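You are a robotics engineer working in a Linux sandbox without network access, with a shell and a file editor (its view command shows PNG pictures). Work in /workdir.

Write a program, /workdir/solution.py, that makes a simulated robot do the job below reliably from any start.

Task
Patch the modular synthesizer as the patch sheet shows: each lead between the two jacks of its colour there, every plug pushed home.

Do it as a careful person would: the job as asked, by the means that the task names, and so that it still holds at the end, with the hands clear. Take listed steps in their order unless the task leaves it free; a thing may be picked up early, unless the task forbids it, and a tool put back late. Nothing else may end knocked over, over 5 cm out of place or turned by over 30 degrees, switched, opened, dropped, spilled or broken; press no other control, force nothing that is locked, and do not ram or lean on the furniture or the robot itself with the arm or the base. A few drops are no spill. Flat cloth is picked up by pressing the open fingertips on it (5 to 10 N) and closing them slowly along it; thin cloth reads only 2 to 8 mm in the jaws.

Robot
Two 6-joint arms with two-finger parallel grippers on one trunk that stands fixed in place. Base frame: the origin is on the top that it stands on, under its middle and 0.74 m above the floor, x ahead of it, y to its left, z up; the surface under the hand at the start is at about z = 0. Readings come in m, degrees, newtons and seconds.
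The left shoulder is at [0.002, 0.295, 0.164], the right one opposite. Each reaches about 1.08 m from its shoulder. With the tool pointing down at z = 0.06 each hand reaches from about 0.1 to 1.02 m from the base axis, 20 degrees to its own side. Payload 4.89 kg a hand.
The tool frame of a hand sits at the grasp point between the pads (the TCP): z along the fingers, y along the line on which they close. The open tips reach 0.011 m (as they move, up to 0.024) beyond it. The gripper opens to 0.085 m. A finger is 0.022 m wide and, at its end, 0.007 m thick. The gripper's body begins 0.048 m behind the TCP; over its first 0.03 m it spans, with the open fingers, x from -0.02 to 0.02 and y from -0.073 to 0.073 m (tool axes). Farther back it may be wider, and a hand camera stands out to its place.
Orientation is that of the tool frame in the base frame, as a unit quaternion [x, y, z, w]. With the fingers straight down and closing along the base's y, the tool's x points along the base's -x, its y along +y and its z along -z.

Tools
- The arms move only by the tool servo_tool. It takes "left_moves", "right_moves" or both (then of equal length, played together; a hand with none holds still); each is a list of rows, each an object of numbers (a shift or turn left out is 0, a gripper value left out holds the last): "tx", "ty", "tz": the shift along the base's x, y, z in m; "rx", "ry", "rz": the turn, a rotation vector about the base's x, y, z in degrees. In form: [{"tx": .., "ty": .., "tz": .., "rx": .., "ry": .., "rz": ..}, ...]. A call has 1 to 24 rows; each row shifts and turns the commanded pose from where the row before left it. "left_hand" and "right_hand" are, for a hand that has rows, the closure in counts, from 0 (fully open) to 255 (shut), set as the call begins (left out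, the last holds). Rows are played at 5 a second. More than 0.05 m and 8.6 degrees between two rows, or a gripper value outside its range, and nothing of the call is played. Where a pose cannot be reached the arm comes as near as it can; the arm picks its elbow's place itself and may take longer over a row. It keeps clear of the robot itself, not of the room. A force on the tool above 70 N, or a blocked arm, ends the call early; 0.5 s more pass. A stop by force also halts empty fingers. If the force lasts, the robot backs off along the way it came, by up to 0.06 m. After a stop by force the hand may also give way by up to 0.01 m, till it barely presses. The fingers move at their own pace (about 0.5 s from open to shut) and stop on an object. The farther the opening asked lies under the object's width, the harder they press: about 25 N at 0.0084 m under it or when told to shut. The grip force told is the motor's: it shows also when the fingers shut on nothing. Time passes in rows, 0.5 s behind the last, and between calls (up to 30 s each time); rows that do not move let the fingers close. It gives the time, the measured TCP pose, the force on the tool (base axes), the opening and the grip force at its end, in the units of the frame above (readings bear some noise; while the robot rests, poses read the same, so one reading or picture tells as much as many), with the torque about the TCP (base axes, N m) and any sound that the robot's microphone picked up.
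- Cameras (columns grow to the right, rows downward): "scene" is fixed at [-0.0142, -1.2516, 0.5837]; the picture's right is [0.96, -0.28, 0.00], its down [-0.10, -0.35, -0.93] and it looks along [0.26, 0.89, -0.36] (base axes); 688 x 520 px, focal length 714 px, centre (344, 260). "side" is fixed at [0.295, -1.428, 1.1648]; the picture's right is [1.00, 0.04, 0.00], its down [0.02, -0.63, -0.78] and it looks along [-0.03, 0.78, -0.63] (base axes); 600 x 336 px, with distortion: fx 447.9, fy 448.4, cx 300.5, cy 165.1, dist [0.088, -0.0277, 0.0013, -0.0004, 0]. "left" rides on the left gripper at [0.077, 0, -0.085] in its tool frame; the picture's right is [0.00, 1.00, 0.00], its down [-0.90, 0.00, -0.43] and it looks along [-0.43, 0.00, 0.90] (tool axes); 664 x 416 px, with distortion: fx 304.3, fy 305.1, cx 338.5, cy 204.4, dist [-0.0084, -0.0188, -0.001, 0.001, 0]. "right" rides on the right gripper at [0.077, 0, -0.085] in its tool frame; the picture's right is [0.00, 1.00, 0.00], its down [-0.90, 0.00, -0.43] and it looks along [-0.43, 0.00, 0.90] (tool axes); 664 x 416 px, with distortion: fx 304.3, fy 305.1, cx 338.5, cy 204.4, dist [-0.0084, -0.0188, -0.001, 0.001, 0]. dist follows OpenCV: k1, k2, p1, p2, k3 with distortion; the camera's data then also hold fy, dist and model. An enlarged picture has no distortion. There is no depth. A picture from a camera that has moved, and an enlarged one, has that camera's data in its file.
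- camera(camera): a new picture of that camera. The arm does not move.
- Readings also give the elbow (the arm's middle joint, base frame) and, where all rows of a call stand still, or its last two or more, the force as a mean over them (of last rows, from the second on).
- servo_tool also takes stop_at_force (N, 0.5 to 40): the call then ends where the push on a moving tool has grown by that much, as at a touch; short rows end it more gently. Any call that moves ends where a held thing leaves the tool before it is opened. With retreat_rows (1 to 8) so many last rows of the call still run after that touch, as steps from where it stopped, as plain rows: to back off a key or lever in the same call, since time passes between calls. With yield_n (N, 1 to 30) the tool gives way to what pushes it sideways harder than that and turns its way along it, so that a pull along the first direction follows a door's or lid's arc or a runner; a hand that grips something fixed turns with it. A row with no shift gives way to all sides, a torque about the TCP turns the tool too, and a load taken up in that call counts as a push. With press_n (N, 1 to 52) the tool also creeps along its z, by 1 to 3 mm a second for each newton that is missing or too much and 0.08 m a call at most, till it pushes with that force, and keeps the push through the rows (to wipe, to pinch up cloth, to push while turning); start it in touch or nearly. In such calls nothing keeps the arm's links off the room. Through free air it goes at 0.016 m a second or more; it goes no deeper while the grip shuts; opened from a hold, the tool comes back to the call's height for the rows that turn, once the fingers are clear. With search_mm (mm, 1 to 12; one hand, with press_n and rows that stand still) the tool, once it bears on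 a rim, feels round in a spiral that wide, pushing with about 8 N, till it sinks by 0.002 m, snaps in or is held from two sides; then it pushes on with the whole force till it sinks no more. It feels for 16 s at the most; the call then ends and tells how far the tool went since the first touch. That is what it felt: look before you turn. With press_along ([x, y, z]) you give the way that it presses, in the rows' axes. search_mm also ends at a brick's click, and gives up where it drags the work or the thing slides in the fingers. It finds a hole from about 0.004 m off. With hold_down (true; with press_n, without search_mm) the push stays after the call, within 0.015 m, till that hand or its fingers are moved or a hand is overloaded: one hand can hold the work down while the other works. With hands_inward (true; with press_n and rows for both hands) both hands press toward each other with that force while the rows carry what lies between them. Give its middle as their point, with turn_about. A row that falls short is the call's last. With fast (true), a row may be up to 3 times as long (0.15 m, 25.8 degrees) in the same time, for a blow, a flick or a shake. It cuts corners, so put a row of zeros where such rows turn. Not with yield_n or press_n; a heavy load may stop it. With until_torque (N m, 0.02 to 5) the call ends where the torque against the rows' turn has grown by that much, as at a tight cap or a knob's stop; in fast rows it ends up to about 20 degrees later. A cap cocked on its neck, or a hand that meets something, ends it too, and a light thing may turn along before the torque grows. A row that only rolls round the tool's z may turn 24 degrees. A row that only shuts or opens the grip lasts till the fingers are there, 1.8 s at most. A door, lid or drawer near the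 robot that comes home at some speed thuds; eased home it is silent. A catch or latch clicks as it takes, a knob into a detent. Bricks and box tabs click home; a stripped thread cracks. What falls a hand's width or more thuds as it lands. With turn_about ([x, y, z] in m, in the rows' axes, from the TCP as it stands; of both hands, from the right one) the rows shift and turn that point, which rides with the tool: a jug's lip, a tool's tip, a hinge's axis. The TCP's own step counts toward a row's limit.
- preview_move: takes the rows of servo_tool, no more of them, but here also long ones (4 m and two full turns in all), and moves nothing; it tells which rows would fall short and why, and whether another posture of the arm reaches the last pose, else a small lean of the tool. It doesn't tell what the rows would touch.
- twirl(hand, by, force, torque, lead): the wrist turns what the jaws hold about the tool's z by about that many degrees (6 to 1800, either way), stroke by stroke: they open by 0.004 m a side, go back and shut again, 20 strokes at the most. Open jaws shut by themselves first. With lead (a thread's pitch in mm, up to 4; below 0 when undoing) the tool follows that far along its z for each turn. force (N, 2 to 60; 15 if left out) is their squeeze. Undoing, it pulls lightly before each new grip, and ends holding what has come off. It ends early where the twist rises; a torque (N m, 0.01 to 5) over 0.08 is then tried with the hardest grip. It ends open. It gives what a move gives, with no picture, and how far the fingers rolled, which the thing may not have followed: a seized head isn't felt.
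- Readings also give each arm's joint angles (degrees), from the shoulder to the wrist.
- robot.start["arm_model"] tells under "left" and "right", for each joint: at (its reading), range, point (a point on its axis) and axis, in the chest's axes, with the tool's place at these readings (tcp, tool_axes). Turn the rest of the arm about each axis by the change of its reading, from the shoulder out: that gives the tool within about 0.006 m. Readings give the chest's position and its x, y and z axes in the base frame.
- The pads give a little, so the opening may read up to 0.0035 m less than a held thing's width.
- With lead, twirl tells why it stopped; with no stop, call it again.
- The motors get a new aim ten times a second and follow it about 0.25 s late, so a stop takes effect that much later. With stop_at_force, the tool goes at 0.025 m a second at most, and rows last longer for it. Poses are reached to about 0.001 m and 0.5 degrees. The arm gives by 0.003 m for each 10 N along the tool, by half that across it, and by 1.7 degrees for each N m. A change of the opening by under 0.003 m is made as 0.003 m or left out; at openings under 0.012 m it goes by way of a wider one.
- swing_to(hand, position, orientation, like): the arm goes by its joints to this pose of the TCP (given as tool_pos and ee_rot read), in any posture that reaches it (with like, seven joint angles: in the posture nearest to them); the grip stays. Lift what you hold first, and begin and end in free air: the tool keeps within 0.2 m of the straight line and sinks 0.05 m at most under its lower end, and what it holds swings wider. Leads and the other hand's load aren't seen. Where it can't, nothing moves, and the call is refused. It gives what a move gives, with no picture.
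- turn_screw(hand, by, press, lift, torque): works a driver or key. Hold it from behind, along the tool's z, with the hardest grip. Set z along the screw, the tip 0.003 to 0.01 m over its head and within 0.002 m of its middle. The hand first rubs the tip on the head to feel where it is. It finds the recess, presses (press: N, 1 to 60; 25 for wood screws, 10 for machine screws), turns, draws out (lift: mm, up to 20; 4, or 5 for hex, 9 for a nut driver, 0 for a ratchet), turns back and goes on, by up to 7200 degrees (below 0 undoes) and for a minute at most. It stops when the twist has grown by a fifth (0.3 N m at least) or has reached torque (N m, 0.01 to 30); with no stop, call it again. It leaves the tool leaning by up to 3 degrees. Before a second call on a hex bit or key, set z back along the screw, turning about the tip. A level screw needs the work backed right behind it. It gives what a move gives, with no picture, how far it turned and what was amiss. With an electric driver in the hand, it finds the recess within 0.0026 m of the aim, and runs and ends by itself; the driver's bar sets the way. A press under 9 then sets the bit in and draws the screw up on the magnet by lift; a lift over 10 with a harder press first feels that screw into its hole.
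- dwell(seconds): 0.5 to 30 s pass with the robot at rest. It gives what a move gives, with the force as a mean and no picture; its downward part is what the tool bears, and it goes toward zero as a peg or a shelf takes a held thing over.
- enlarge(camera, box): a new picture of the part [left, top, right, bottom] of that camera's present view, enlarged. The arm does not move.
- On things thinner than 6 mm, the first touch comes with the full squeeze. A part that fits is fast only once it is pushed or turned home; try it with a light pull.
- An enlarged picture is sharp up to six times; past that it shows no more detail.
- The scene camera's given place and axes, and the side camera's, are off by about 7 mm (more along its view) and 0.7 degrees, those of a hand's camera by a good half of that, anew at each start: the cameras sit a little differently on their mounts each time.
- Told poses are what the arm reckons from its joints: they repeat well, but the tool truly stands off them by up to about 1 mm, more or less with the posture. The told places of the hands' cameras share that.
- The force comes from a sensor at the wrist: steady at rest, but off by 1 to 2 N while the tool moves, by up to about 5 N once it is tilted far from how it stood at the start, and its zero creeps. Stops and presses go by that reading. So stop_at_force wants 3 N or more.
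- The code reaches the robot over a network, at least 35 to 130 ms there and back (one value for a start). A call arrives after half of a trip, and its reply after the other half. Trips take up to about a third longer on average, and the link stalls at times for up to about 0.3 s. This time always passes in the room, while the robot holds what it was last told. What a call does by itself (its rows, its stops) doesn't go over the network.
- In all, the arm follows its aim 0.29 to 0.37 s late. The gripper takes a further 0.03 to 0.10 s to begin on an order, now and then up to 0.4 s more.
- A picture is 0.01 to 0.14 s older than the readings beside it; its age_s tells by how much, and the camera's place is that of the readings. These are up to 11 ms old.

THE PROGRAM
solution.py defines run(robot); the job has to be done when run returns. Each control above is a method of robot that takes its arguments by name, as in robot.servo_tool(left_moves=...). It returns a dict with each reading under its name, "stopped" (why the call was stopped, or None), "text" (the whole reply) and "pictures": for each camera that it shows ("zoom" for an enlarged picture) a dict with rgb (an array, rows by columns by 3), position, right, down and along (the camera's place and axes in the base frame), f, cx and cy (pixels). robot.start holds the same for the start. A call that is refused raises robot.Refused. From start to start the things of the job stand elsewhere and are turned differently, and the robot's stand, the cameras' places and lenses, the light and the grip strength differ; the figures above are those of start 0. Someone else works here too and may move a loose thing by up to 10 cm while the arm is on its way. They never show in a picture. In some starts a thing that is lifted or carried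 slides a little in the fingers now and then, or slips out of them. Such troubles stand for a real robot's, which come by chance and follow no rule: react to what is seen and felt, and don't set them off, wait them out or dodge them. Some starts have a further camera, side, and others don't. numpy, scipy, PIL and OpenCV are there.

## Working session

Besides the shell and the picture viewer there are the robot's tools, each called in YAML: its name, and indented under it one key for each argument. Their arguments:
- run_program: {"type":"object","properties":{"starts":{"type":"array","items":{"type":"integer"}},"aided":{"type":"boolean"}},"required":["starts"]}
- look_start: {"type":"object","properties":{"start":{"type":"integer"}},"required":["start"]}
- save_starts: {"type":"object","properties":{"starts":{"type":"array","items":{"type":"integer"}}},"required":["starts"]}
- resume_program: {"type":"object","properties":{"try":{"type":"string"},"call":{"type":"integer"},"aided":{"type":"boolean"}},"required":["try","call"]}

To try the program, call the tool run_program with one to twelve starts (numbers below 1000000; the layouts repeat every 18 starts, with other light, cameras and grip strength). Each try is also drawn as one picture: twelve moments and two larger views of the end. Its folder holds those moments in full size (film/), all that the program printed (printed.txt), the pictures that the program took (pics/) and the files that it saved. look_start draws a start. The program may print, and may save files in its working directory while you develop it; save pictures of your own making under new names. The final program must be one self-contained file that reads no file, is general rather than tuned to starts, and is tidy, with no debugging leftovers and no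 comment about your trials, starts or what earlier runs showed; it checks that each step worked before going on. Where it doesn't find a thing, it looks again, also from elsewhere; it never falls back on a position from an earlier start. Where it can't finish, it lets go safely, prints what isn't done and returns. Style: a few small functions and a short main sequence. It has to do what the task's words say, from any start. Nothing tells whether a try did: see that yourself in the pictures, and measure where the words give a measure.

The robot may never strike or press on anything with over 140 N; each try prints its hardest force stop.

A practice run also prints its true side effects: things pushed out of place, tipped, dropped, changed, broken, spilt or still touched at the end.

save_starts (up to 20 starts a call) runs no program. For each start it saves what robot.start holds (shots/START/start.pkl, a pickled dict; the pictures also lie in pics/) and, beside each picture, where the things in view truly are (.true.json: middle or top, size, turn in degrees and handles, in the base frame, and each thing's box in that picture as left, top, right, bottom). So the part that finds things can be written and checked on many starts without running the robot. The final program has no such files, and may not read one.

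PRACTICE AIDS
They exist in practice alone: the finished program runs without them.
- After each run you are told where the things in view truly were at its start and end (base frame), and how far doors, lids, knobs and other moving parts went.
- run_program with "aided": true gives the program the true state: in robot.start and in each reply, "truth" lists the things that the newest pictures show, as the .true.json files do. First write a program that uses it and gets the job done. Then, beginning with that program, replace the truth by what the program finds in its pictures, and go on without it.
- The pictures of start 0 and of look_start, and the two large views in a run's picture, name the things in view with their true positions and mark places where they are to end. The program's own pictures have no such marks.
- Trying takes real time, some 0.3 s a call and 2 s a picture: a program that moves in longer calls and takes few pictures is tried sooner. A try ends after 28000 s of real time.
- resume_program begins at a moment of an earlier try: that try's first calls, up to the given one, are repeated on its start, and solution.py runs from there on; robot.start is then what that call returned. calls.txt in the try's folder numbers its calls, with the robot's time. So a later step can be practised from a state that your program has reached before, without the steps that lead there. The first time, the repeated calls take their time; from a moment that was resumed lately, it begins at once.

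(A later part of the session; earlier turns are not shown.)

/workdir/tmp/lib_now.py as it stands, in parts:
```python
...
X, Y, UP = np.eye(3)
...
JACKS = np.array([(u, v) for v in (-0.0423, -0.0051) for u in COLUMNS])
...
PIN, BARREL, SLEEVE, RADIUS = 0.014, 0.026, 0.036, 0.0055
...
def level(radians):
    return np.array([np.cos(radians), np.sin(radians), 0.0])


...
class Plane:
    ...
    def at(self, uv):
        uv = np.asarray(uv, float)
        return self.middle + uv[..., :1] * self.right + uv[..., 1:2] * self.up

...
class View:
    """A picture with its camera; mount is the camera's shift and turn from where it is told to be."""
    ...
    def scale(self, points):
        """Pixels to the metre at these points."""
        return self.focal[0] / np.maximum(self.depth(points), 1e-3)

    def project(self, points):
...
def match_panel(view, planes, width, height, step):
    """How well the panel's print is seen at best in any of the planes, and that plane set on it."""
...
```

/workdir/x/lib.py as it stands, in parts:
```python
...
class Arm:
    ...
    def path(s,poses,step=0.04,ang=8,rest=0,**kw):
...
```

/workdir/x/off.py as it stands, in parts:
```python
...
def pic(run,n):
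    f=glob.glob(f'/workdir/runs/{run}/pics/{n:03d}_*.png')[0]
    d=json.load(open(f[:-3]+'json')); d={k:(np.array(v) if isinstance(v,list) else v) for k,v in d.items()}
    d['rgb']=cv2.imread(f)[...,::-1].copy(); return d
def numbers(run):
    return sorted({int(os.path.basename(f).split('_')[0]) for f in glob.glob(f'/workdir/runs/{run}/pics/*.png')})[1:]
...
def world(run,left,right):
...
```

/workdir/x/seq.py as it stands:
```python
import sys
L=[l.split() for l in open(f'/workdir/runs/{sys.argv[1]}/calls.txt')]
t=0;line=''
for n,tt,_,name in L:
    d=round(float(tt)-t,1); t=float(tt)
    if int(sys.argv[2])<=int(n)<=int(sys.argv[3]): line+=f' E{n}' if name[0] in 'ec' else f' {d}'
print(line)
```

View /workdir/tmp/a.png

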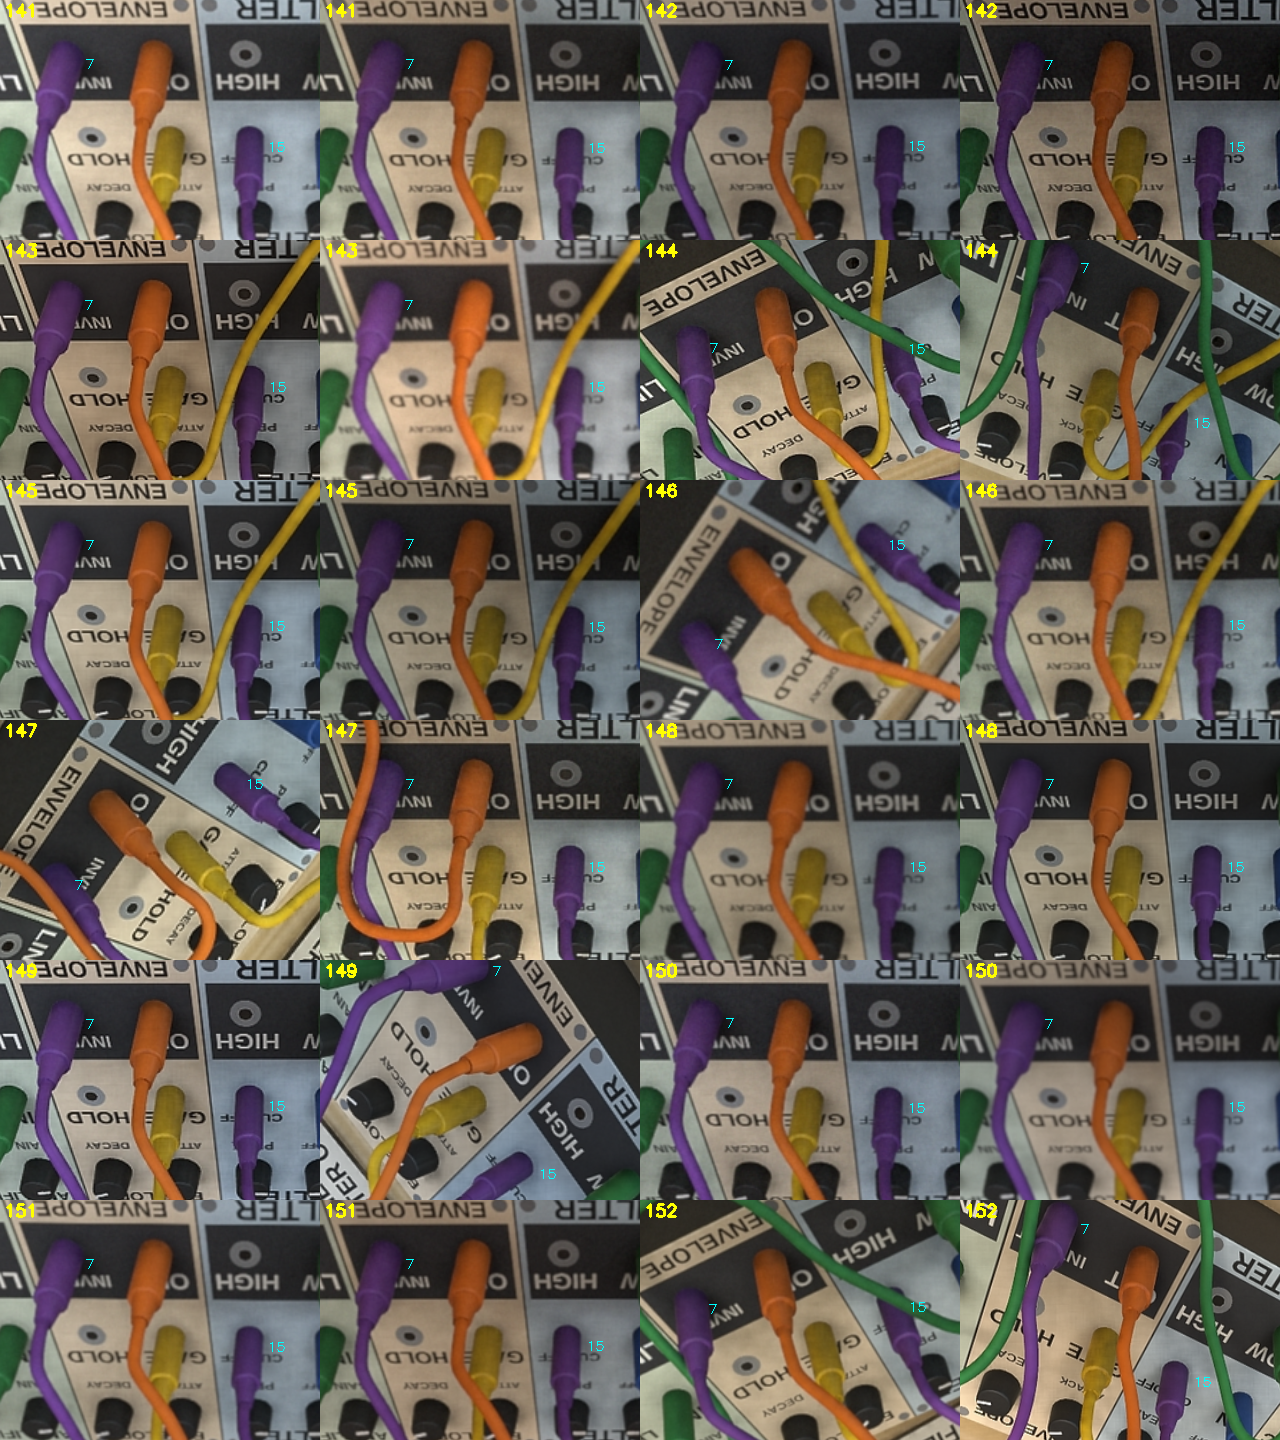

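run_program:
  starts: [153,154,155,156,157,158,169,174,175,176,192,194]

```text
start 153: the program ran to its end; ended at 1270 s after 612 calls; force stops 0; side effects: none; picture: runs/040_start153/film.png
truly, at the start (base frame, m): red patch lead middle [0.158, 0.219, 0.003]; red plug middle [0.195, 0.129, 0.006], turned 175.0 degrees; red plug middle [0.228, 0.152, 0.006], turned -179.0 degrees; yellow patch lead middle [0.217, -0.377, 0.003]; yellow plug middle [0.189, -0.285, 0.006], turned 148.0 degrees; yellow plug middle [0.229, -0.282, 0.006], turned 22.0 degrees; blue patch lead middle [0.587, -0.315, 0.003]; blue plug middle [0.563, -0.221, 0.006], turned 60.0 degrees; blue plug middle [0.603, -0.219, 0.006], turned 155.0 degrees; green patch lead middle [0.272, -0.249, 0.003]; green plug middle [0.213, -0.172, 0.006], turned 55.0 degrees; green plug middle [0.25, -0.155, 0.006], turned 176.0 degrees; orange patch lead middle [0.394, 0.31, 0.003]; orange plug middle [0.343, 0.227, 0.006], turned 112.0 degrees; orange plug middle [0.38, 0.214, 0.006], turned 1.0 degrees; purple patch lead middle [0.52, -0.329, 0.003]
truly, at the end (base frame, m): red patch lead middle [0.389, 0.085, 0.108]; red plug middle [0.326, 0.087, 0.059], turned -146.0 degrees; red plug middle [0.363, 0.026, 0.059], turned 159.0 degrees; yellow patch lead middle [0.334, -0.018, 0.077]; yellow plug middle [0.326, 0.057, 0.059], turned 53.0 degrees; yellow plug middle [0.363, -0.096, 0.059], turned 25.0 degrees; blue patch lead middle [0.39, 0.023, 0.105]; blue plug middle [0.363, -0.035, 0.059], turned 51.0 degrees; blue plug middle [0.326, 0.026, 0.059], turned 73.0 degrees; green patch lead middle [0.39, -0.075, 0.105]; green plug middle [0.363, -0.157,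 0.059], turned 49.0 degrees; green plug middle [0.326, -0.035, 0.059], turned 87.0 degrees; orange patch lead middle [0.382, -0.118, 0.128]; orange plug middle [0.326, -0.096, 0.059], turned -146.0 degrees; orange plug middle [0.363, -0.187, 0.059], turned 176.0 degrees; purple patch lead middle [0.394, -0.092, 0.1]
All leads are patched.

start 154: the program ran to its end; ended at 1271 s after 614 calls; force stops 0; side effects: none; picture: runs/040_start154/film.png
truly, at the start (base frame, m): red patch lead middle [0.149, 0.267, 0.003]; red plug middle [0.183, 0.176, 0.006], turned 173.0 degrees; red plug middle [0.217, 0.197, 0.006], turned 179.0 degrees; yellow patch lead middle [0.155, -0.263, 0.003]; yellow plug middle [0.129, -0.17, 0.006], turned 147.0 degrees; yellow plug middle [0.169, -0.167, 0.006], turned 21.0 degrees; blue patch lead middle [0.419, -0.36, 0.003]; blue plug middle [0.424, -0.263, 0.006], turned 42.0 degrees; blue plug middle [0.463, -0.274, 0.006], turned 137.0 degrees; green patch lead middle [0.22, -0.321, 0.003]; green plug middle [0.248, -0.228, 0.006], turned 1.0 degrees; green plug middle [0.284, -0.247, 0.006], turned 123.0 degrees; orange patch lead middle [0.34, 0.344, 0.003]; purple patch lead middle [0.35, -0.342, 0.003]; purple plug middle [0.327, -0.249, 0.006], turned 146.0 degrees; purple plug middle [0.367, -0.247, 0.006], turned 20.0 degrees
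truly, at the end (base frame, m): red patch lead middle [0.338, 0.135, 0.11]; red plug middle [0.276, 0.137, 0.059], turned -137.0 degrees; red plug middle [0.313, 0.076, 0.059], turned 160.0 degrees; yellow patch lead middle [0.281, 0.031, 0.078]; yellow plug middle [0.276, 0.107, 0.059], turned 41.0 degrees; yellow plug middle [0.313, -0.046, 0.059], turned 33.0 degrees; blue patch lead middle [0.341, 0.072, 0.106]; blue plug middle [0.313, 0.015, 0.059], turned 42.0 degrees; blue plug middle [0.276, 0.076, 0.059], turned 89.0 degrees; green patch lead middle [0.34, -0.025, 0.106]; green plug middle [0.313, -0.107, 0.059], turned 60.0 degrees; green plug middle [0.276, 0.015, 0.059], turned 85.0 degrees; orange patch lead middle [0.333, -0.068, 0.127]; orange plug middle [0.276, -0.046, 0.059], turned -156.0 degrees; orange plug middle [0.313, -0.137, 0.059], turned -179.0 degrees; purple patch lead middle [0.344, -0.041, 0.099]
All leads are patched.

start 155: the program ran to its end; ended at 1421 s after 637 calls; force stops 0; side effects: none; picture: runs/040_start155/film.png
truly, at the start (base frame, m): red patch lead middle [0.204, 0.331, 0.003]; red plug middle [0.224, 0.236, 0.006], turned 164.0 degrees; red plug middle [0.261, 0.252, 0.006], turned 170.0 degrees; yellow patch lead middle [0.201, -0.254, 0.003]; yellow plug middle [0.212, -0.158, 0.006], turned 125.0 degrees; yellow plug middle [0.25, -0.171, 0.006], turned -1.0 degrees; blue patch lead middle [0.518, -0.262, 0.003]; blue plug middle [0.467, -0.18, 0.006], turned 100.0 degrees; blue plug middle [0.505, -0.166, 0.006], turned 170.0 degrees; green patch lead middle [0.314, -0.303, 0.004]; green plug middle [0.29, -0.205, 0.006], turned 7.0 degrees; green plug middle [0.333,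 -0.211, 0.006], turned -28.0 degrees; orange patch lead middle [0.297, 0.353, 0.003]; orange plug middle [0.368, 0.287, 0.006], turned 56.0 degrees; purple patch lead middle [0.367, -0.236, 0.003]; purple plug middle [0.384, -0.143, 0.006], turned 11.0 degrees
truly, at the end (base frame, m): red patch lead middle [0.352, 0.139, 0.076]; red plug middle [0.363, 0.127, 0.06], turned -153.0 degrees; red plug middle [0.326, 0.187, 0.059], turned -116.0 degrees; yellow patch lead middle [0.386, 0.097, 0.106]; yellow plug middle [0.363, 0.005, 0.059], turned 44.0 degrees; yellow plug middle [0.326, 0.157, 0.059], turned 96.0 degrees; blue patch lead middle [0.39, 0.123, 0.101]; blue plug middle [0.363, 0.065, 0.059], turned 48.0 degrees; blue plug middle [0.326, 0.126, 0.059], turned 86.0 degrees; green patch lead middle [0.39, 0.024, 0.106]; green plug middle [0.363, -0.056, 0.059], turned 42.0 degrees; green plug middle [0.326, 0.065, 0.059], turned 90.0 degrees; orange patch lead middle [0.384, -0.022, 0.126]; orange plug middle [0.326, 0.004, 0.059], turned -148.0 degrees; orange plug middle [0.363, -0.088, 0.059], turned 160.0 degrees; purple patch lead middle [0.331, 0.018, 0.071]
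All leads are patched.

start 156: the program ran to its end; ended at 1347 s after 642 calls; force stops 0; side effects: none; picture: runs/040_start156/film.png
truly, at the start (base frame, m): red patch lead middle [0.166, 0.124, 0.003]; red plug middle [0.174, 0.027, 0.006], turned 157.0 degrees; red plug middle [0.212, 0.038, 0.006], turned 163.0 degrees; yellow patch lead middle [0.2, -0.428, 0.003]; yellow plug middle [0.175, -0.334, 0.006], turned 147.0 degrees; yellow plug middle [0.215, -0.332, 0.006], turned 21.0 degrees; blue patch lead middle [0.496, -0.463, 0.003]; blue plug middle [0.486, -0.367, 0.006], turned 52.0 degrees; blue plug middle [0.525, -0.371, 0.006], turned 147.0 degrees; green patch lead middle [0.296, -0.336, 0.003]; green plug middle [0.236, -0.259, 0.006], turned 63.0 degrees; green plug middle [0.272, -0.242, 0.006], turned 169.0 degrees; orange patch lead middle [0.39, 0.266, 0.003]; orange plug middle [0.376, 0.17, 0.006], turned 135.0 degrees; orange plug middle [0.416, 0.172, 0.006], turned 24.0 degrees; purple patch lead middle [0.366, -0.455, 0.003]
truly, at the end (base frame, m): red patch lead middle [0.386, 0.002, 0.088]; red plug middle [0.363, -0.024, 0.059], turned 149.0 degrees; red plug middle [0.326, 0.037, 0.059], turned -124.0 degrees; yellow patch lead middle [0.333, -0.071, 0.077]; yellow plug middle [0.326, 0.007, 0.059], turned 55.0 degrees; yellow plug middle [0.363, -0.146, 0.059], turned 24.0 degrees; blue patch lead middle [0.388, -0.025, 0.091]; blue plug middle [0.363, -0.084, 0.059], turned 45.0 degrees; blue plug middle [0.326, -0.024, 0.059], turned 85.0 degrees; green patch lead middle [0.391, -0.127, 0.104]; green plug middle [0.363, -0.206, 0.059], turned 53.0 degrees; green plug middle [0.326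, -0.085, 0.059], turned 96.0 degrees; orange patch lead middle [0.378, -0.167, 0.131]; orange plug middle [0.326, -0.146, 0.059], turned -126.0 degrees; orange plug middle [0.363, -0.237, 0.059], turned -177.0 degrees; purple patch lead middle [0.394, -0.141, 0.099]
All leads are patched.

start 157: the program ran to its end; ended at 1252 s after 602 calls; force stops 0; side effects: none; picture: runs/040_start157/film.png
truly, at the start (base frame, m): red patch lead middle [0.213, 0.317, 0.003]; red plug middle [0.186, 0.224, 0.006], turned 136.0 degrees; red plug middle [0.226, 0.221, 0.006], turned 142.0 degrees; yellow patch lead middle [0.1, -0.176, 0.003]; yellow plug middle [0.14, -0.088, 0.006], turned 108.0 degrees; yellow plug middle [0.172, -0.111, 0.006], turned -18.0 degrees; blue patch lead middle [0.56, -0.301, 0.003]; blue plug middle [0.541, -0.206, 0.006], turned 80.0 degrees; blue plug middle [0.581, -0.206, 0.006], turned 150.0 degrees; green patch lead middle [0.305, -0.321, 0.003]; green plug middle [0.302, -0.224, 0.006], turned 27.0 degrees; green plug middle [0.341, -0.231, 0.006], turned 133.0 degrees; orange patch lead middle [0.303, 0.309, 0.003]; orange plug middle [0.32, 0.213, 0.006], turned 153.0 degrees; orange plug middle [0.357, 0.228, 0.006], turned 42.0 degrees; purple patch lead middle [0.385, -0.299, 0.003]
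truly, at the end (base frame, m): red patch lead middle [0.387, 0.135, 0.114]; red plug middle [0.326, 0.137, 0.059], turned -149.0 degrees; red plug middle [0.363, 0.076, 0.059], turned 156.0 degrees; yellow patch lead middle [0.331, 0.031, 0.077]; yellow plug middle [0.326, 0.107, 0.059], turned 52.0 degrees; yellow plug middle [0.363, -0.046, 0.059], turned 25.0 degrees; blue patch lead middle [0.391, 0.072, 0.108]; blue plug middle [0.363, 0.015, 0.059], turned 40.0 degrees; blue plug middle [0.326, 0.076, 0.059], turned 88.0 degrees; green patch lead middle [0.39, -0.026, 0.106]; green plug middle [0.363, -0.106, 0.059], turned 42.0 degrees; green plug middle [0.326, 0.015, 0.059], turned 90.0 degrees; orange patch lead middle [0.384, -0.07, 0.126]; orange plug middle [0.326, -0.046, 0.059], turned -145.0 degrees; orange plug middle [0.363, -0.137, 0.059], turned 162.0 degrees; purple patch lead middle [0.395, -0.045, 0.101]
All leads are patched.

start 158: the program ran to its end; ended at 1300 s after 602 calls; force stops 0; side effects: none; picture: runs/040_start158/film.png
truly, at the start (base frame, m): red patch lead middle [0.125, 0.229, 0.003]; red plug middle [0.126, 0.132, 0.006], turned 153.0 degrees; red plug middle [0.165, 0.141, 0.006], turned 159.0 degrees; yellow patch lead middle [0.012, -0.223, 0.003]; yellow plug middle [0.049, -0.134, 0.006], turned 109.0 degrees; yellow plug middle [0.082, -0.156, 0.006], turned -16.0 degrees; blue patch lead middle [0.399, -0.321, 0.003]; blue plug middle [0.364, -0.231, 0.006], turned 90.0 degrees; blue plug middle [0.404, -0.224, 0.006], turned 160.0 degrees; green patch lead middle [0.122, -0.143, 0.003]; green plug middle [0.081, -0.055, 0.006], turned 43.0 degrees; green plug middle [0.12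, -0.046, 0.006], turned 164.0 degrees; orange patch lead middle [0.205, 0.339, 0.003]; orange plug middle [0.176, 0.246, 0.006], turned 126.0 degrees; orange plug middle [0.216, 0.242, 0.006], turned 15.0 degrees; purple patch lead middle [0.272, -0.254, 0.003]
truly, at the end (base frame, m): red patch lead middle [0.286, 0.186, 0.116]; red plug middle [0.226, 0.187, 0.059], turned -131.0 degrees; red plug middle [0.263, 0.126, 0.059], turned 159.0 degrees; yellow patch lead middle [0.29, 0.089, 0.106]; yellow plug middle [0.263, 0.004, 0.059], turned -26.0 degrees; yellow plug middle [0.226, 0.157, 0.059], turned 39.0 degrees; blue patch lead middle [0.288, 0.124, 0.113]; blue plug middle [0.263, 0.066, 0.059], turned 47.0 degrees; blue plug middle [0.226, 0.126, 0.059], turned 86.0 degrees; green patch lead middle [0.223, 0.0, 0.081]; green plug middle [0.226, 0.065, 0.059], turned 49.0 degrees; green plug middle [0.263, -0.057, 0.059], turned 31.0 degrees; orange patch lead middle [0.226, -0.048, 0.078]; orange plug middle [0.263, -0.087, 0.059], turned -139.0 degrees; orange plug middle [0.226, 0.004, 0.059], turned -147.0 degrees; purple patch lead middle [0.294, 0.009, 0.099]
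All leads are patched.

start 169: the program ran to its end; ended at 1318 s after 616 calls; force stops 0; side effects: none; picture: runs/040_start169/film.png
truly, at the start (base frame, m): red patch lead middle [0.12, 0.219, 0.003]; red plug middle [0.152, 0.127, 0.006], turned 172.0 degrees; red plug middle [0.186, 0.148, 0.006], turned 178.0 degrees; yellow patch lead middle [0.206, -0.383, 0.003]; yellow plug middle [0.195, -0.287, 0.006], turned 139.0 degrees; yellow plug middle [0.234, -0.29, 0.006], turned 13.0 degrees; blue patch lead middle [0.489, -0.338, 0.003]; blue plug middle [0.528, -0.249, 0.006], turned -17.0 degrees; blue plug middle [0.56, -0.272, 0.006], turned 125.0 degrees; green patch lead middle [0.308, -0.337, 0.003]; green plug middle [0.276, -0.245, 0.006], turned 44.0 degrees; green plug middle [0.316, -0.24, 0.006], turned 150.0 degrees; orange patch lead middle [0.41, 0.303, 0.003]; orange plug middle [0.399, 0.207, 0.006], turned 137.0 degrees; orange plug middle [0.438, 0.21, 0.006], turned 26.0 degrees; purple patch lead middle [0.475, -0.349, 0.006]
truly, at the end (base frame, m): red patch lead middle [0.367, 0.041, 0.079]; red plug middle [0.363, 0.026, 0.059], turned -174.0 degrees; red plug middle [0.326, 0.087, 0.059], turned -123.0 degrees; yellow patch lead middle [0.387, -0.004, 0.097]; yellow plug middle [0.363, -0.095, 0.059], turned 54.0 degrees; yellow plug middle [0.326, 0.057, 0.059], turned 96.0 degrees; blue patch lead middle [0.328, -0.026, 0.082]; blue plug middle [0.326, 0.026, 0.059], turned 32.0 degrees; blue plug middle [0.363, -0.035, 0.059], turned 32.0 degrees; green patch lead middle [0.39, -0.076, 0.104]; green plug middle [0.363, -0.156, 0.059], turned 48.0 degrees; green plug middle [0.326, -0.035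, 0.059], turned 88.0 degrees; orange patch lead middle [0.386, -0.12, 0.125]; orange plug middle [0.326, -0.096, 0.059], turned -152.0 degrees; orange plug middle [0.363, -0.187, 0.059], turned 167.0 degrees; purple patch lead middle [0.394, -0.09, 0.099]
All leads are patched.

start 174: the program ran to its end; ended at 1521 s after 699 calls; force stops 0; side effects: none; picture: runs/040_start174/film.png
truly, at the start (base frame, m): red patch lead middle [0.166, 0.123, 0.003]; red plug middle [0.174, 0.027, 0.006], turned 157.0 degrees; red plug middle [0.212, 0.038, 0.006], turned 163.0 degrees; yellow patch lead middle [0.2, -0.428, 0.003]; yellow plug middle [0.175, -0.334, 0.006], turned 146.0 degrees; yellow plug middle [0.215, -0.332, 0.006], turned 21.0 degrees; blue patch lead middle [0.496, -0.463, 0.003]; blue plug middle [0.485, -0.367, 0.006], turned 52.0 degrees; blue plug middle [0.525, -0.371, 0.006], turned 147.0 degrees; green patch lead middle [0.296, -0.336, 0.003]; green plug middle [0.236, -0.259, 0.006], turned 63.0 degrees; green plug middle [0.272, -0.242, 0.006], turned 169.0 degrees; orange patch lead middle [0.39, 0.266, 0.003]; orange plug middle [0.376, 0.17, 0.006], turned 135.0 degrees; orange plug middle [0.416, 0.172, 0.006], turned 24.0 degrees; purple patch lead middle [0.366, -0.455, 0.003]
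truly, at the end (base frame, m): red patch lead middle [0.387, 0.038, 0.105]; red plug middle [0.326, 0.037, 0.059], turned -133.0 degrees; red plug middle [0.363, -0.024, 0.059], turned 169.0 degrees; yellow patch lead middle [0.34, -0.073, 0.081]; yellow plug middle [0.326, 0.007, 0.059], turned 54.0 degrees; yellow plug middle [0.363, -0.146, 0.059], turned 23.0 degrees; blue patch lead middle [0.39, -0.026, 0.102]; blue plug middle [0.363, -0.085, 0.059], turned 52.0 degrees; blue plug middle [0.326, -0.024, 0.059], turned 80.0 degrees; green patch lead middle [0.39, -0.126, 0.104]; green plug middle [0.363, -0.207, 0.059], turned 53.0 degrees; green plug middle [0.326, -0.085, 0.059], turned 97.0 degrees; orange patch lead middle [0.39, -0.17, 0.114]; orange plug middle [0.326, -0.146, 0.059], turned -162.0 degrees; orange plug middle [0.363, -0.237, 0.059], turned 171.0 degrees; purple patch lead middle [0.394, -0.142, 0.099]
All leads are patched.

start 175: the program ran to its end; ended at 1346 s after 614 calls; force stops 0; side effects: none; picture: runs/040_start175/film.png
truly, at the start (base frame, m): red patch lead middle [0.213, 0.317, 0.003]; red plug middle [0.186, 0.224, 0.006], turned 136.0 degrees; red plug middle [0.226, 0.221, 0.006], turned 142.0 degrees; yellow patch lead middle [0.1, -0.176, 0.003]; yellow plug middle [0.14, -0.088, 0.006], turned 108.0 degrees; yellow plug middle [0.172, -0.111, 0.006], turned -18.0 degrees; blue patch lead middle [0.56, -0.301, 0.003]; blue plug middle [0.541, -0.206, 0.006], turned 80.0 degrees; blue plug middle [0.581, -0.206, 0.006], turned 150.0 degrees; green patch lead middle [0.305, -0.321, 0.003]; green plug middle [0.302, -0.224, 0.006], turned 27.0 degrees; green plug middle [0.341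, -0.231, 0.006], turned 133.0 degrees; orange patch lead middle [0.303, 0.309, 0.003]; orange plug middle [0.32, 0.213, 0.006], turned 153.0 degrees; orange plug middle [0.357, 0.228, 0.006], turned 42.0 degrees; purple patch lead middle [0.385, -0.299, 0.003]
truly, at the end (base frame, m): red patch lead middle [0.389, 0.135, 0.108]; red plug middle [0.326, 0.137, 0.059], turned -157.0 degrees; red plug middle [0.363, 0.076, 0.059], turned 159.0 degrees; yellow patch lead middle [0.337, 0.032, 0.081]; yellow plug middle [0.326, 0.107, 0.059], turned 62.0 degrees; yellow plug middle [0.363, -0.046, 0.059], turned 16.0 degrees; blue patch lead middle [0.39, 0.074, 0.105]; blue plug middle [0.363, 0.015, 0.059], turned 47.0 degrees; blue plug middle [0.326, 0.076, 0.059], turned 86.0 degrees; green patch lead middle [0.39, -0.027, 0.105]; green plug middle [0.363, -0.107, 0.059], turned 48.0 degrees; green plug middle [0.326, 0.015, 0.059], turned 83.0 degrees; orange patch lead middle [0.384, -0.071, 0.127]; orange plug middle [0.326, -0.046, 0.059], turned -149.0 degrees; orange plug middle [0.363, -0.137, 0.059], turned 161.0 degrees; purple patch lead middle [0.394, -0.043, 0.101]
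All leads are patched.

start 176: the program ran to its end; ended at 1407 s after 639 calls; force stops 0; side effects: none; picture: runs/040_start176/film.png
truly, at the start (base frame, m): red patch lead middle [0.125, 0.229, 0.003]; red plug middle [0.126, 0.132, 0.006], turned 153.0 degrees; red plug middle [0.165, 0.141, 0.006], turned 159.0 degrees; yellow patch lead middle [0.012, -0.223, 0.003]; yellow plug middle [0.049, -0.134, 0.006], turned 109.0 degrees; yellow plug middle [0.082, -0.156, 0.006], turned -16.0 degrees; blue patch lead middle [0.399, -0.321, 0.003]; blue plug middle [0.364, -0.231, 0.006], turned 90.0 degrees; blue plug middle [0.404, -0.224, 0.006], turned 160.0 degrees; green patch lead middle [0.122, -0.143, 0.003]; green plug middle [0.081, -0.055, 0.006], turned 43.0 degrees; green plug middle [0.12, -0.046, 0.006], turned 164.0 degrees; orange patch lead middle [0.205, 0.339, 0.003]; orange plug middle [0.176, 0.246, 0.006], turned 126.0 degrees; orange plug middle [0.216, 0.242, 0.006], turned 15.0 degrees; purple patch lead middle [0.272, -0.254, 0.003]
truly, at the end (base frame, m): red patch lead middle [0.288, 0.186, 0.111]; red plug middle [0.226, 0.187, 0.059], turned -127.0 degrees; red plug middle [0.263, 0.126, 0.059], turned 157.0 degrees; yellow patch lead middle [0.221, 0.081, 0.072]; yellow plug middle [0.263, 0.004, 0.059], turned -33.0 degrees; yellow plug middle [0.226, 0.157, 0.059], turned 90.0 degrees; blue patch lead middle [0.289, 0.124, 0.108]; blue plug middle [0.263, 0.066, 0.059], turned 48.0 degrees; blue plug middle [0.226, 0.126, 0.059], turned 82.0 degrees; green patch lead middle [0.222, 0.0, 0.084]; green plug middle [0.226, 0.065, 0.059], turned 45.0 degrees; green plug middle [0.263, -0.057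, 0.059], turned 31.0 degrees; orange patch lead middle [0.226, -0.046, 0.079]; orange plug middle [0.263, -0.087, 0.059], turned -146.0 degrees; orange plug middle [0.226, 0.004, 0.059], turned -138.0 degrees; purple patch lead middle [0.294, 0.01, 0.096]
All leads are patched.

start 192: the program ran to its end; ended at 1409 s after 671 calls; force stops 0; side effects: none; picture: runs/040_start192/film.png
truly, at the start (base frame, m): red patch lead middle [0.166, 0.123, 0.003]; red plug middle [0.174, 0.027, 0.006], turned 157.0 degrees; red plug middle [0.212, 0.038, 0.006], turned 163.0 degrees; yellow patch lead middle [0.2, -0.428, 0.003]; yellow plug middle [0.175, -0.334, 0.006], turned 146.0 degrees; yellow plug middle [0.215, -0.332, 0.006], turned 21.0 degrees; blue patch lead middle [0.496, -0.463, 0.003]; blue plug middle [0.485, -0.367, 0.006], turned 52.0 degrees; blue plug middle [0.525, -0.371, 0.006], turned 147.0 degrees; green patch lead middle [0.296, -0.336, 0.003]; green plug middle [0.236, -0.259, 0.006], turned 63.0 degrees; green plug middle [0.272, -0.242, 0.006], turned 169.0 degrees; orange patch lead middle [0.39, 0.266, 0.003]; orange plug middle [0.416, 0.172, 0.006], turned 24.0 degrees; purple patch lead middle [0.366, -0.455, 0.003]; purple plug middle [0.376, -0.359, 0.006], turned 126.0 degrees
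truly, at the end (base frame, m): red patch lead middle [0.387, 0.039, 0.103]; red plug middle [0.326, 0.037, 0.059], turned -120.0 degrees; red plug middle [0.363, -0.024, 0.059], turned 160.0 degrees; yellow patch lead middle [0.339, -0.072, 0.082]; yellow plug middle [0.326, 0.007, 0.059], turned 64.0 degrees; yellow plug middle [0.363, -0.146, 0.059], turned 16.0 degrees; blue patch lead middle [0.389, -0.026, 0.103]; blue plug middle [0.363, -0.085, 0.059], turned 53.0 degrees; blue plug middle [0.326, -0.024, 0.059], turned 79.0 degrees; green patch lead middle [0.39, -0.129, 0.113]; green plug middle [0.363, -0.207, 0.059], turned -38.0 degrees; green plug middle [0.326, -0.085, 0.059], turned 98.0 degrees; orange patch lead middle [0.38, -0.17, 0.13]; orange plug middle [0.326, -0.146, 0.059], turned -122.0 degrees; orange plug middle [0.363, -0.237, 0.059], turned 161.0 degrees; purple patch lead middle [0.393, -0.14, 0.098]
All leads are patched.

start 194: the program ran to its end; ended at 1352 s after 605 calls; force stops 0; side effects: none; picture: runs/040_start194/film.png
truly, at the start (base frame, m): red patch lead middle [0.125, 0.229, 0.003]; red plug middle [0.126, 0.132, 0.006], turned 153.0 degrees; red plug middle [0.165, 0.141, 0.006], turned 159.0 degrees; yellow patch lead middle [0.012, -0.223, 0.003]; yellow plug middle [0.049, -0.134, 0.006], turned 109.0 degrees; yellow plug middle [0.082, -0.156, 0.006], turned -16.0 degrees; blue patch lead middle [0.399, -0.321, 0.003]; blue plug middle [0.364, -0.231, 0.006], turned 90.0 degrees; blue plug middle [0.404, -0.224, 0.006], turned 160.0 degrees; green patch lead middle [0.122, -0.143, 0.003]; green plug middle [0.081, -0.055, 0.006], turned 43.0 degrees; green plug middle [0.12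, -0.046, 0.006], turned 164.0 degrees; orange patch lead middle [0.205, 0.339, 0.003]; orange plug middle [0.176, 0.246, 0.006], turned 126.0 degrees; orange plug middle [0.216, 0.242, 0.006], turned 15.0 degrees; purple patch lead middle [0.272, -0.254, 0.003]
truly, at the end (base frame, m): red patch lead middle [0.285, 0.186, 0.119]; red plug middle [0.226, 0.187, 0.059], turned -131.0 degrees; red plug middle [0.263, 0.126, 0.059], turned 159.0 degrees; yellow patch lead middle [0.29, 0.089, 0.105]; yellow plug middle [0.263, 0.004, 0.059], turned -37.0 degrees; yellow plug middle [0.226, 0.157, 0.059], turned 43.0 degrees; blue patch lead middle [0.288, 0.122, 0.113]; blue plug middle [0.263, 0.065, 0.059], turned 50.0 degrees; blue plug middle [0.226, 0.126, 0.059], turned 83.0 degrees; green patch lead middle [0.222, 0.0, 0.084]; green plug middle [0.226, 0.065, 0.059], turned 44.0 degrees; green plug middle [0.263, -0.057, 0.059], turned 32.0 degrees; orange patch lead middle [0.226, -0.046, 0.078]; orange plug middle [0.263, -0.087, 0.059], turned -138.0 degrees; orange plug middle [0.226, 0.004, 0.059], turned -146.0 degrees; purple patch lead middle [0.294, 0.01, 0.098]
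All leads are patched.
```

```bash
cd /workdir && python x/final.py '040_*' 2>&1 | cut -c1-200; cat runs/040_*/printed.txt | sort | uniq -c; ls runs/040_start155; cat x/final.py
```

```text
040_start153 | p7: 0.6, 0.0,-0.8, 0.0 | p15: 1.3, 1.0,  - , 1.1 | r12: 1.3, 1.5, 1.1, 1.2 | y16: 1.4, 1.4, 0.3, 1.6
040_start154 | p7:-0.1,-0.4,-0.6,-0.4 | p15: 0.7, 0.5, 0.3, 0.9 | r12: 1.1, 0.9, 0.9, 1.5 | y16: 1.1, 1.0, 0.6, 1.2
040_start155 | p7:-0.1, 0.1,-1.3,-0.2 | p15: 0.3, 0.9,-5.6, 0.9 | r12:-0.4,-4.0,-0.9,  -  | y16: 0.5, 1.2,-0.1, 1.1
040_start156 | p7: 0.2,-0.4,-0.4, 0.6 | p15: 0.8, 0.2,-0.1,  -  | r12: 0.8, 1.0, 0.7, 1.9 | y16: 1.5, 1.0, 0.4, 1.6
040_start157 | p7:-0.4, 0.3, 0.0,-0.3 | p15: 0.4, 0.9, 0.6, 1.1 | r12: 0.5, 1.0, 0.9, 1.4 | y16: 0.7, 1.3, 0.9, 1.3
040_start158 | p7: 0.2, 0.5,  - ,-0.5 | p15: 0.8,  - , 0.6, 0.4 | r12: 1.0, 1.5, 0.6, 0.6 | y16: 1.1, 1.7, 0.1, 0.1
040_start169 | p7: 0.4, 0.3,-0.7, 0.4 | p15: 6.6, 1.3, 0.0, 1.1 | r12: 1.0, 1.9, 0.8, 1.3 | y16: 1.1, 1.4, 0.4, 1.4
040_start174 | p7:-0.3,-0.3,-0.6,-0.8 | p15: 0.5, 0.6, 0.8, 0.7 | r12: 0.8,  - ,  - , 1.4 | y16: 0.4, 0.9, 0.9, 0.9
040_start175 | p7:-0.4,-0.4, 0.7,-0.6 | p15: 0.5, 1.0, 1.0, 0.8 | r12: 0.5, 1.5, 1.3, 1.4 | y16: 0.7, 1.4, 1.1, 1.4
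040_start176 | p7: 0.1,-1.4,-1.1,-0.6 | p15: 0.9,  - , 0.1,  -  | r12: 1.2, 0.7, 1.0, 1.9 | y16: 0.9, 0.4, 0.2, 1.0
040_start192 | p7: 0.0, 0.2,-0.2,-0.5 | p15: 0.4, 0.4, 0.1,  -  | r12: 0.6,  - ,  - , 1.3 | y16: 0.7, 1.1, 0.5, 0.6
040_start194 | p7:-0.1, 0.0, 0.5,-0.1 | p15: 0.6,  - , 0.7,  -  | r12: 0.6, 1.4, 1.0, 1.4 | y16: 1.0, 2.0, 0.7, 0.9
     12 All leads are patched.
calls.txt
film
film.png
pics
printed.txt
solution.py
import sys; sys.path.insert(0,'/workdir/x')
from off import *
from multiprocessing import Pool
PATCH={'red':[0,12],'yellow':[1,16],'orange':[6,19],'purple':[15,7],'blue':[2,14],'green':[4,18]}
def one(run):
    ns=numbers(run)
    panel0=find_panel(View(pic(run,ns[0]),np.zeros(6),np.zeros(2)))[1]
    panel,mounts,white,s=calib(run,panel0,ns[2:8],ns[8:14])
    out=[];ims=[]
    views=[]
    for n,side in zip(ns[-4:],(1,1,-1,-1)):
        v=View(pic(run,n),mounts[side],white[side]); sc,seen=match_panel(v,[panel],0.32,0.142,0.001)
        views.append((v,seen if sc>0.35 else panel))
    f=lambda s:'  - ' if s is None else f"{-s*1000:4.1f}"
    txt=run
    for c,j in (('purple',7),('purple',15),('red',12),('yellow',16)):
        txt+=f" | {c[0]}{j}:"+','.join(f(slide_of(v,c,Plug(s.at(JACKS[j]),-UP))) for v,s in views)
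    for k in (1,3):
        v,s=views[k]; p=v.project(s.at((JACKS[7]+JACKS[15])/2)+0.012*UP); r=0.055*v.scale(s.at(JACKS[7]))
        M=np.array([[160/r,0,160-p[0]*160/r],[0,160/r,120-p[1]*160/r]])
        im=cv2.warpAffine(v.rgb[...,::-1],M,(320,240),flags=cv2.INTER_AREA).copy()
        for j in (7,15):
            q=M@np.r_[v.project(s.at(JACKS[j])),1]; cv2.putText(im,str(j),(int(q[0])+18,int(q[1])+14),0,0.45,(255,255,0),1)
        cv2.putText(im,run.split('start')[1],(4,16),0,0.55,(0,255,255),2); ims.append(im)
    return txt,np.hstack(ims)
if __name__=='__main__':
    runs=sorted(os.path.basename(d) for d in glob.glob('/workdir/runs/'+sys.argv[1]) if len(glob.glob(d+'/pics/*.png'))>30)
    with Pool(4) as p: res=p.map(one,runs)
    for t,_ in res: print(t)
    ims=[i for _,i in res]
    while len(ims)%2: ims.append(np.zeros_like(ims[0]))
    cv2.imwrite('/workdir/tmp/a.png',np.vstack([np.hstack(ims[i:i+2]) for i in range(0,len(ims),2)]))
```

View /workdir/tmp/a.png

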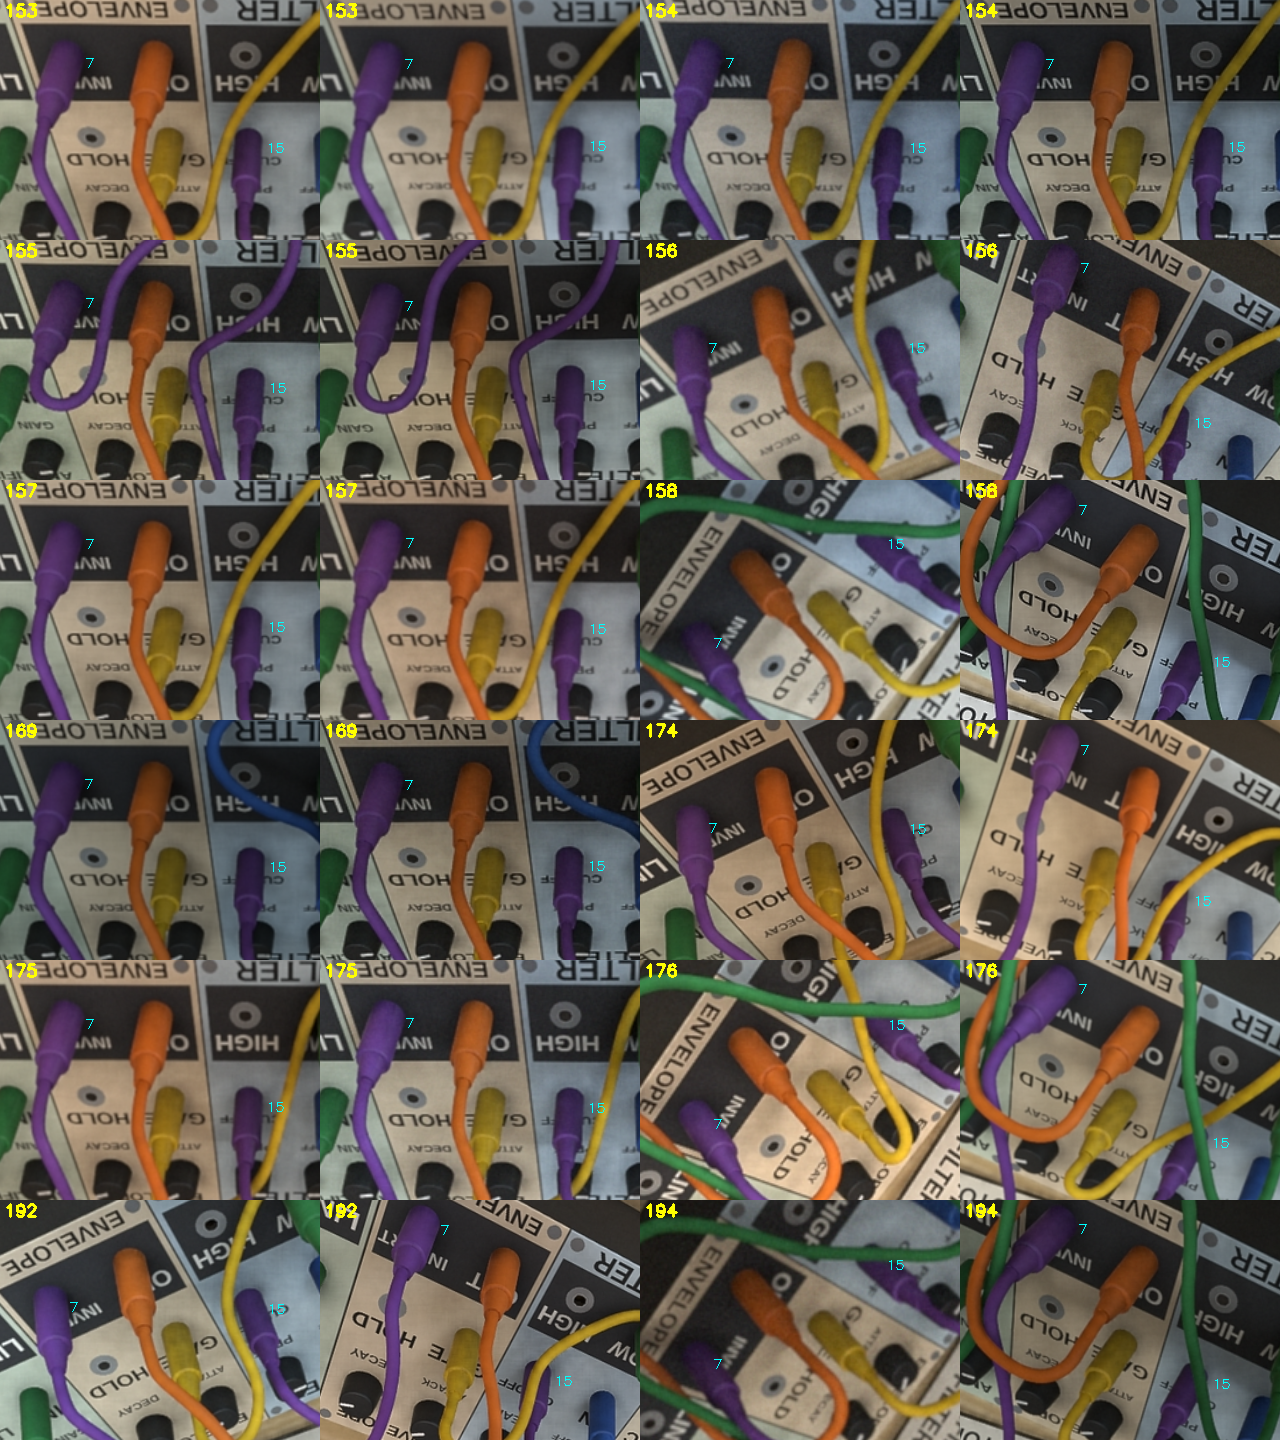

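```bash
cd /workdir && f=$(ls shots/*/pics/*.true.json shots/*/*.true.json 2>/dev/null | head -1); head -c 700 $f; echo; tail -3 runs/040_start155/calls.txt; python x/seq.py 040_start155 85 135; python - <<'E'
import sys; sys.path.insert(0,'x')
from off import *
rows=[]
for run in ('040_start155','040_start157'):
    ns=numbers(run); arms,room=world(run,ns[2:8],ns[8:14]); ims=[]
    for n,arm in zip(ns[-4:],(arms[0],arms[0],arms[1],arms[1])):
        v=View(pic(run,n),arm.mount,arm.white); sc,s=match_panel(v,[room.panel],0.32,0.142,0.001); s=s if sc>0.35 else room.panel
        p=v.project(s.at(JACKS[12])+0.01*UP); r=0.03*v.scale(s.at(JACKS[12]))
        M=np.array([[200/r,0,200-p[0]*200/r],[0,200/r,170-p[1]*200/r]])
        im=cv2.warpAffine(v.rgb[...,::-1],M,(400,340),flags=cv2.INTER_CUBIC).copy()
        for a in np.linspace(0,6.28,24):
            q=M@np.r_[v.project(s.at(JACKS[12])+RADIUS*level(a)),1]; cv2.circle(im,tuple(map(int,q)),1,(255,255,0),-1)
        cv2.putText(im,run[-3:],(4,16),0,0.55,(0,255,255),2); ims.append(im)
    rows.append(np.hstack(ims))
cv2.imwrite('tmp/a.png',np.vstack(rows))
E
```

```text
{"time_s": 0.0, "things": [{"name": "red patch lead", "centre": [0.156, 0.16, 0.003], "corners": [[0.136, 0.218, 0.002], [0.139, 0.087, 0.005], [0.178, 0.089, 0.005], [0.165, 0.222, 0.002]], "top_z": 0.006}, {"name": "yellow patch lead", "centre": [0.265, -0.345, 0.003], "corners": [[0.22, -0.291, 0.005], [0.27, -0.403, 0.002], [0.297, -0.394, 0.002], [0.253, -0.269, 0.005]], "top_z": 0.006}, {"name": "yellow plug", "centre": [0.207, -0.272, 0.006], "size": [0.011, 0.011, 0.05], "yaw": -169.0, "tilt": 90, "foot_top_z": [0.0, 0.011]}, {"name": "yellow plug", "centre": [0.241, -0.25, 0.006], "size": [0.011, 0.011, 0.05], "yaw": 42.0, "tilt": 90, "foot_top_z":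 [0.0, 0.011]}, {"name": "blue patc
635 1415.3 s servo_tool
636 1419.6 s servo_tool
637 1421.0 s servo_tool
 E85 2.7 E87 3.7 1.5 E90 2.9 E92 3.6 1.8 1.4 E96 E97 5.4 5.3 5.2 1.4 E102 3.3 1.9 1.4 E106 1.2 1.3 1.5 3.2 2.8 2.2 1.9 2.0 10.6 2.7 1.4 3.8 E119 E120 3.3 2.3 1.5 E124 1.3 1.3 1.7 2.7 1.8 3.2 2.3 2.0 2.1 10.7 5.4
```

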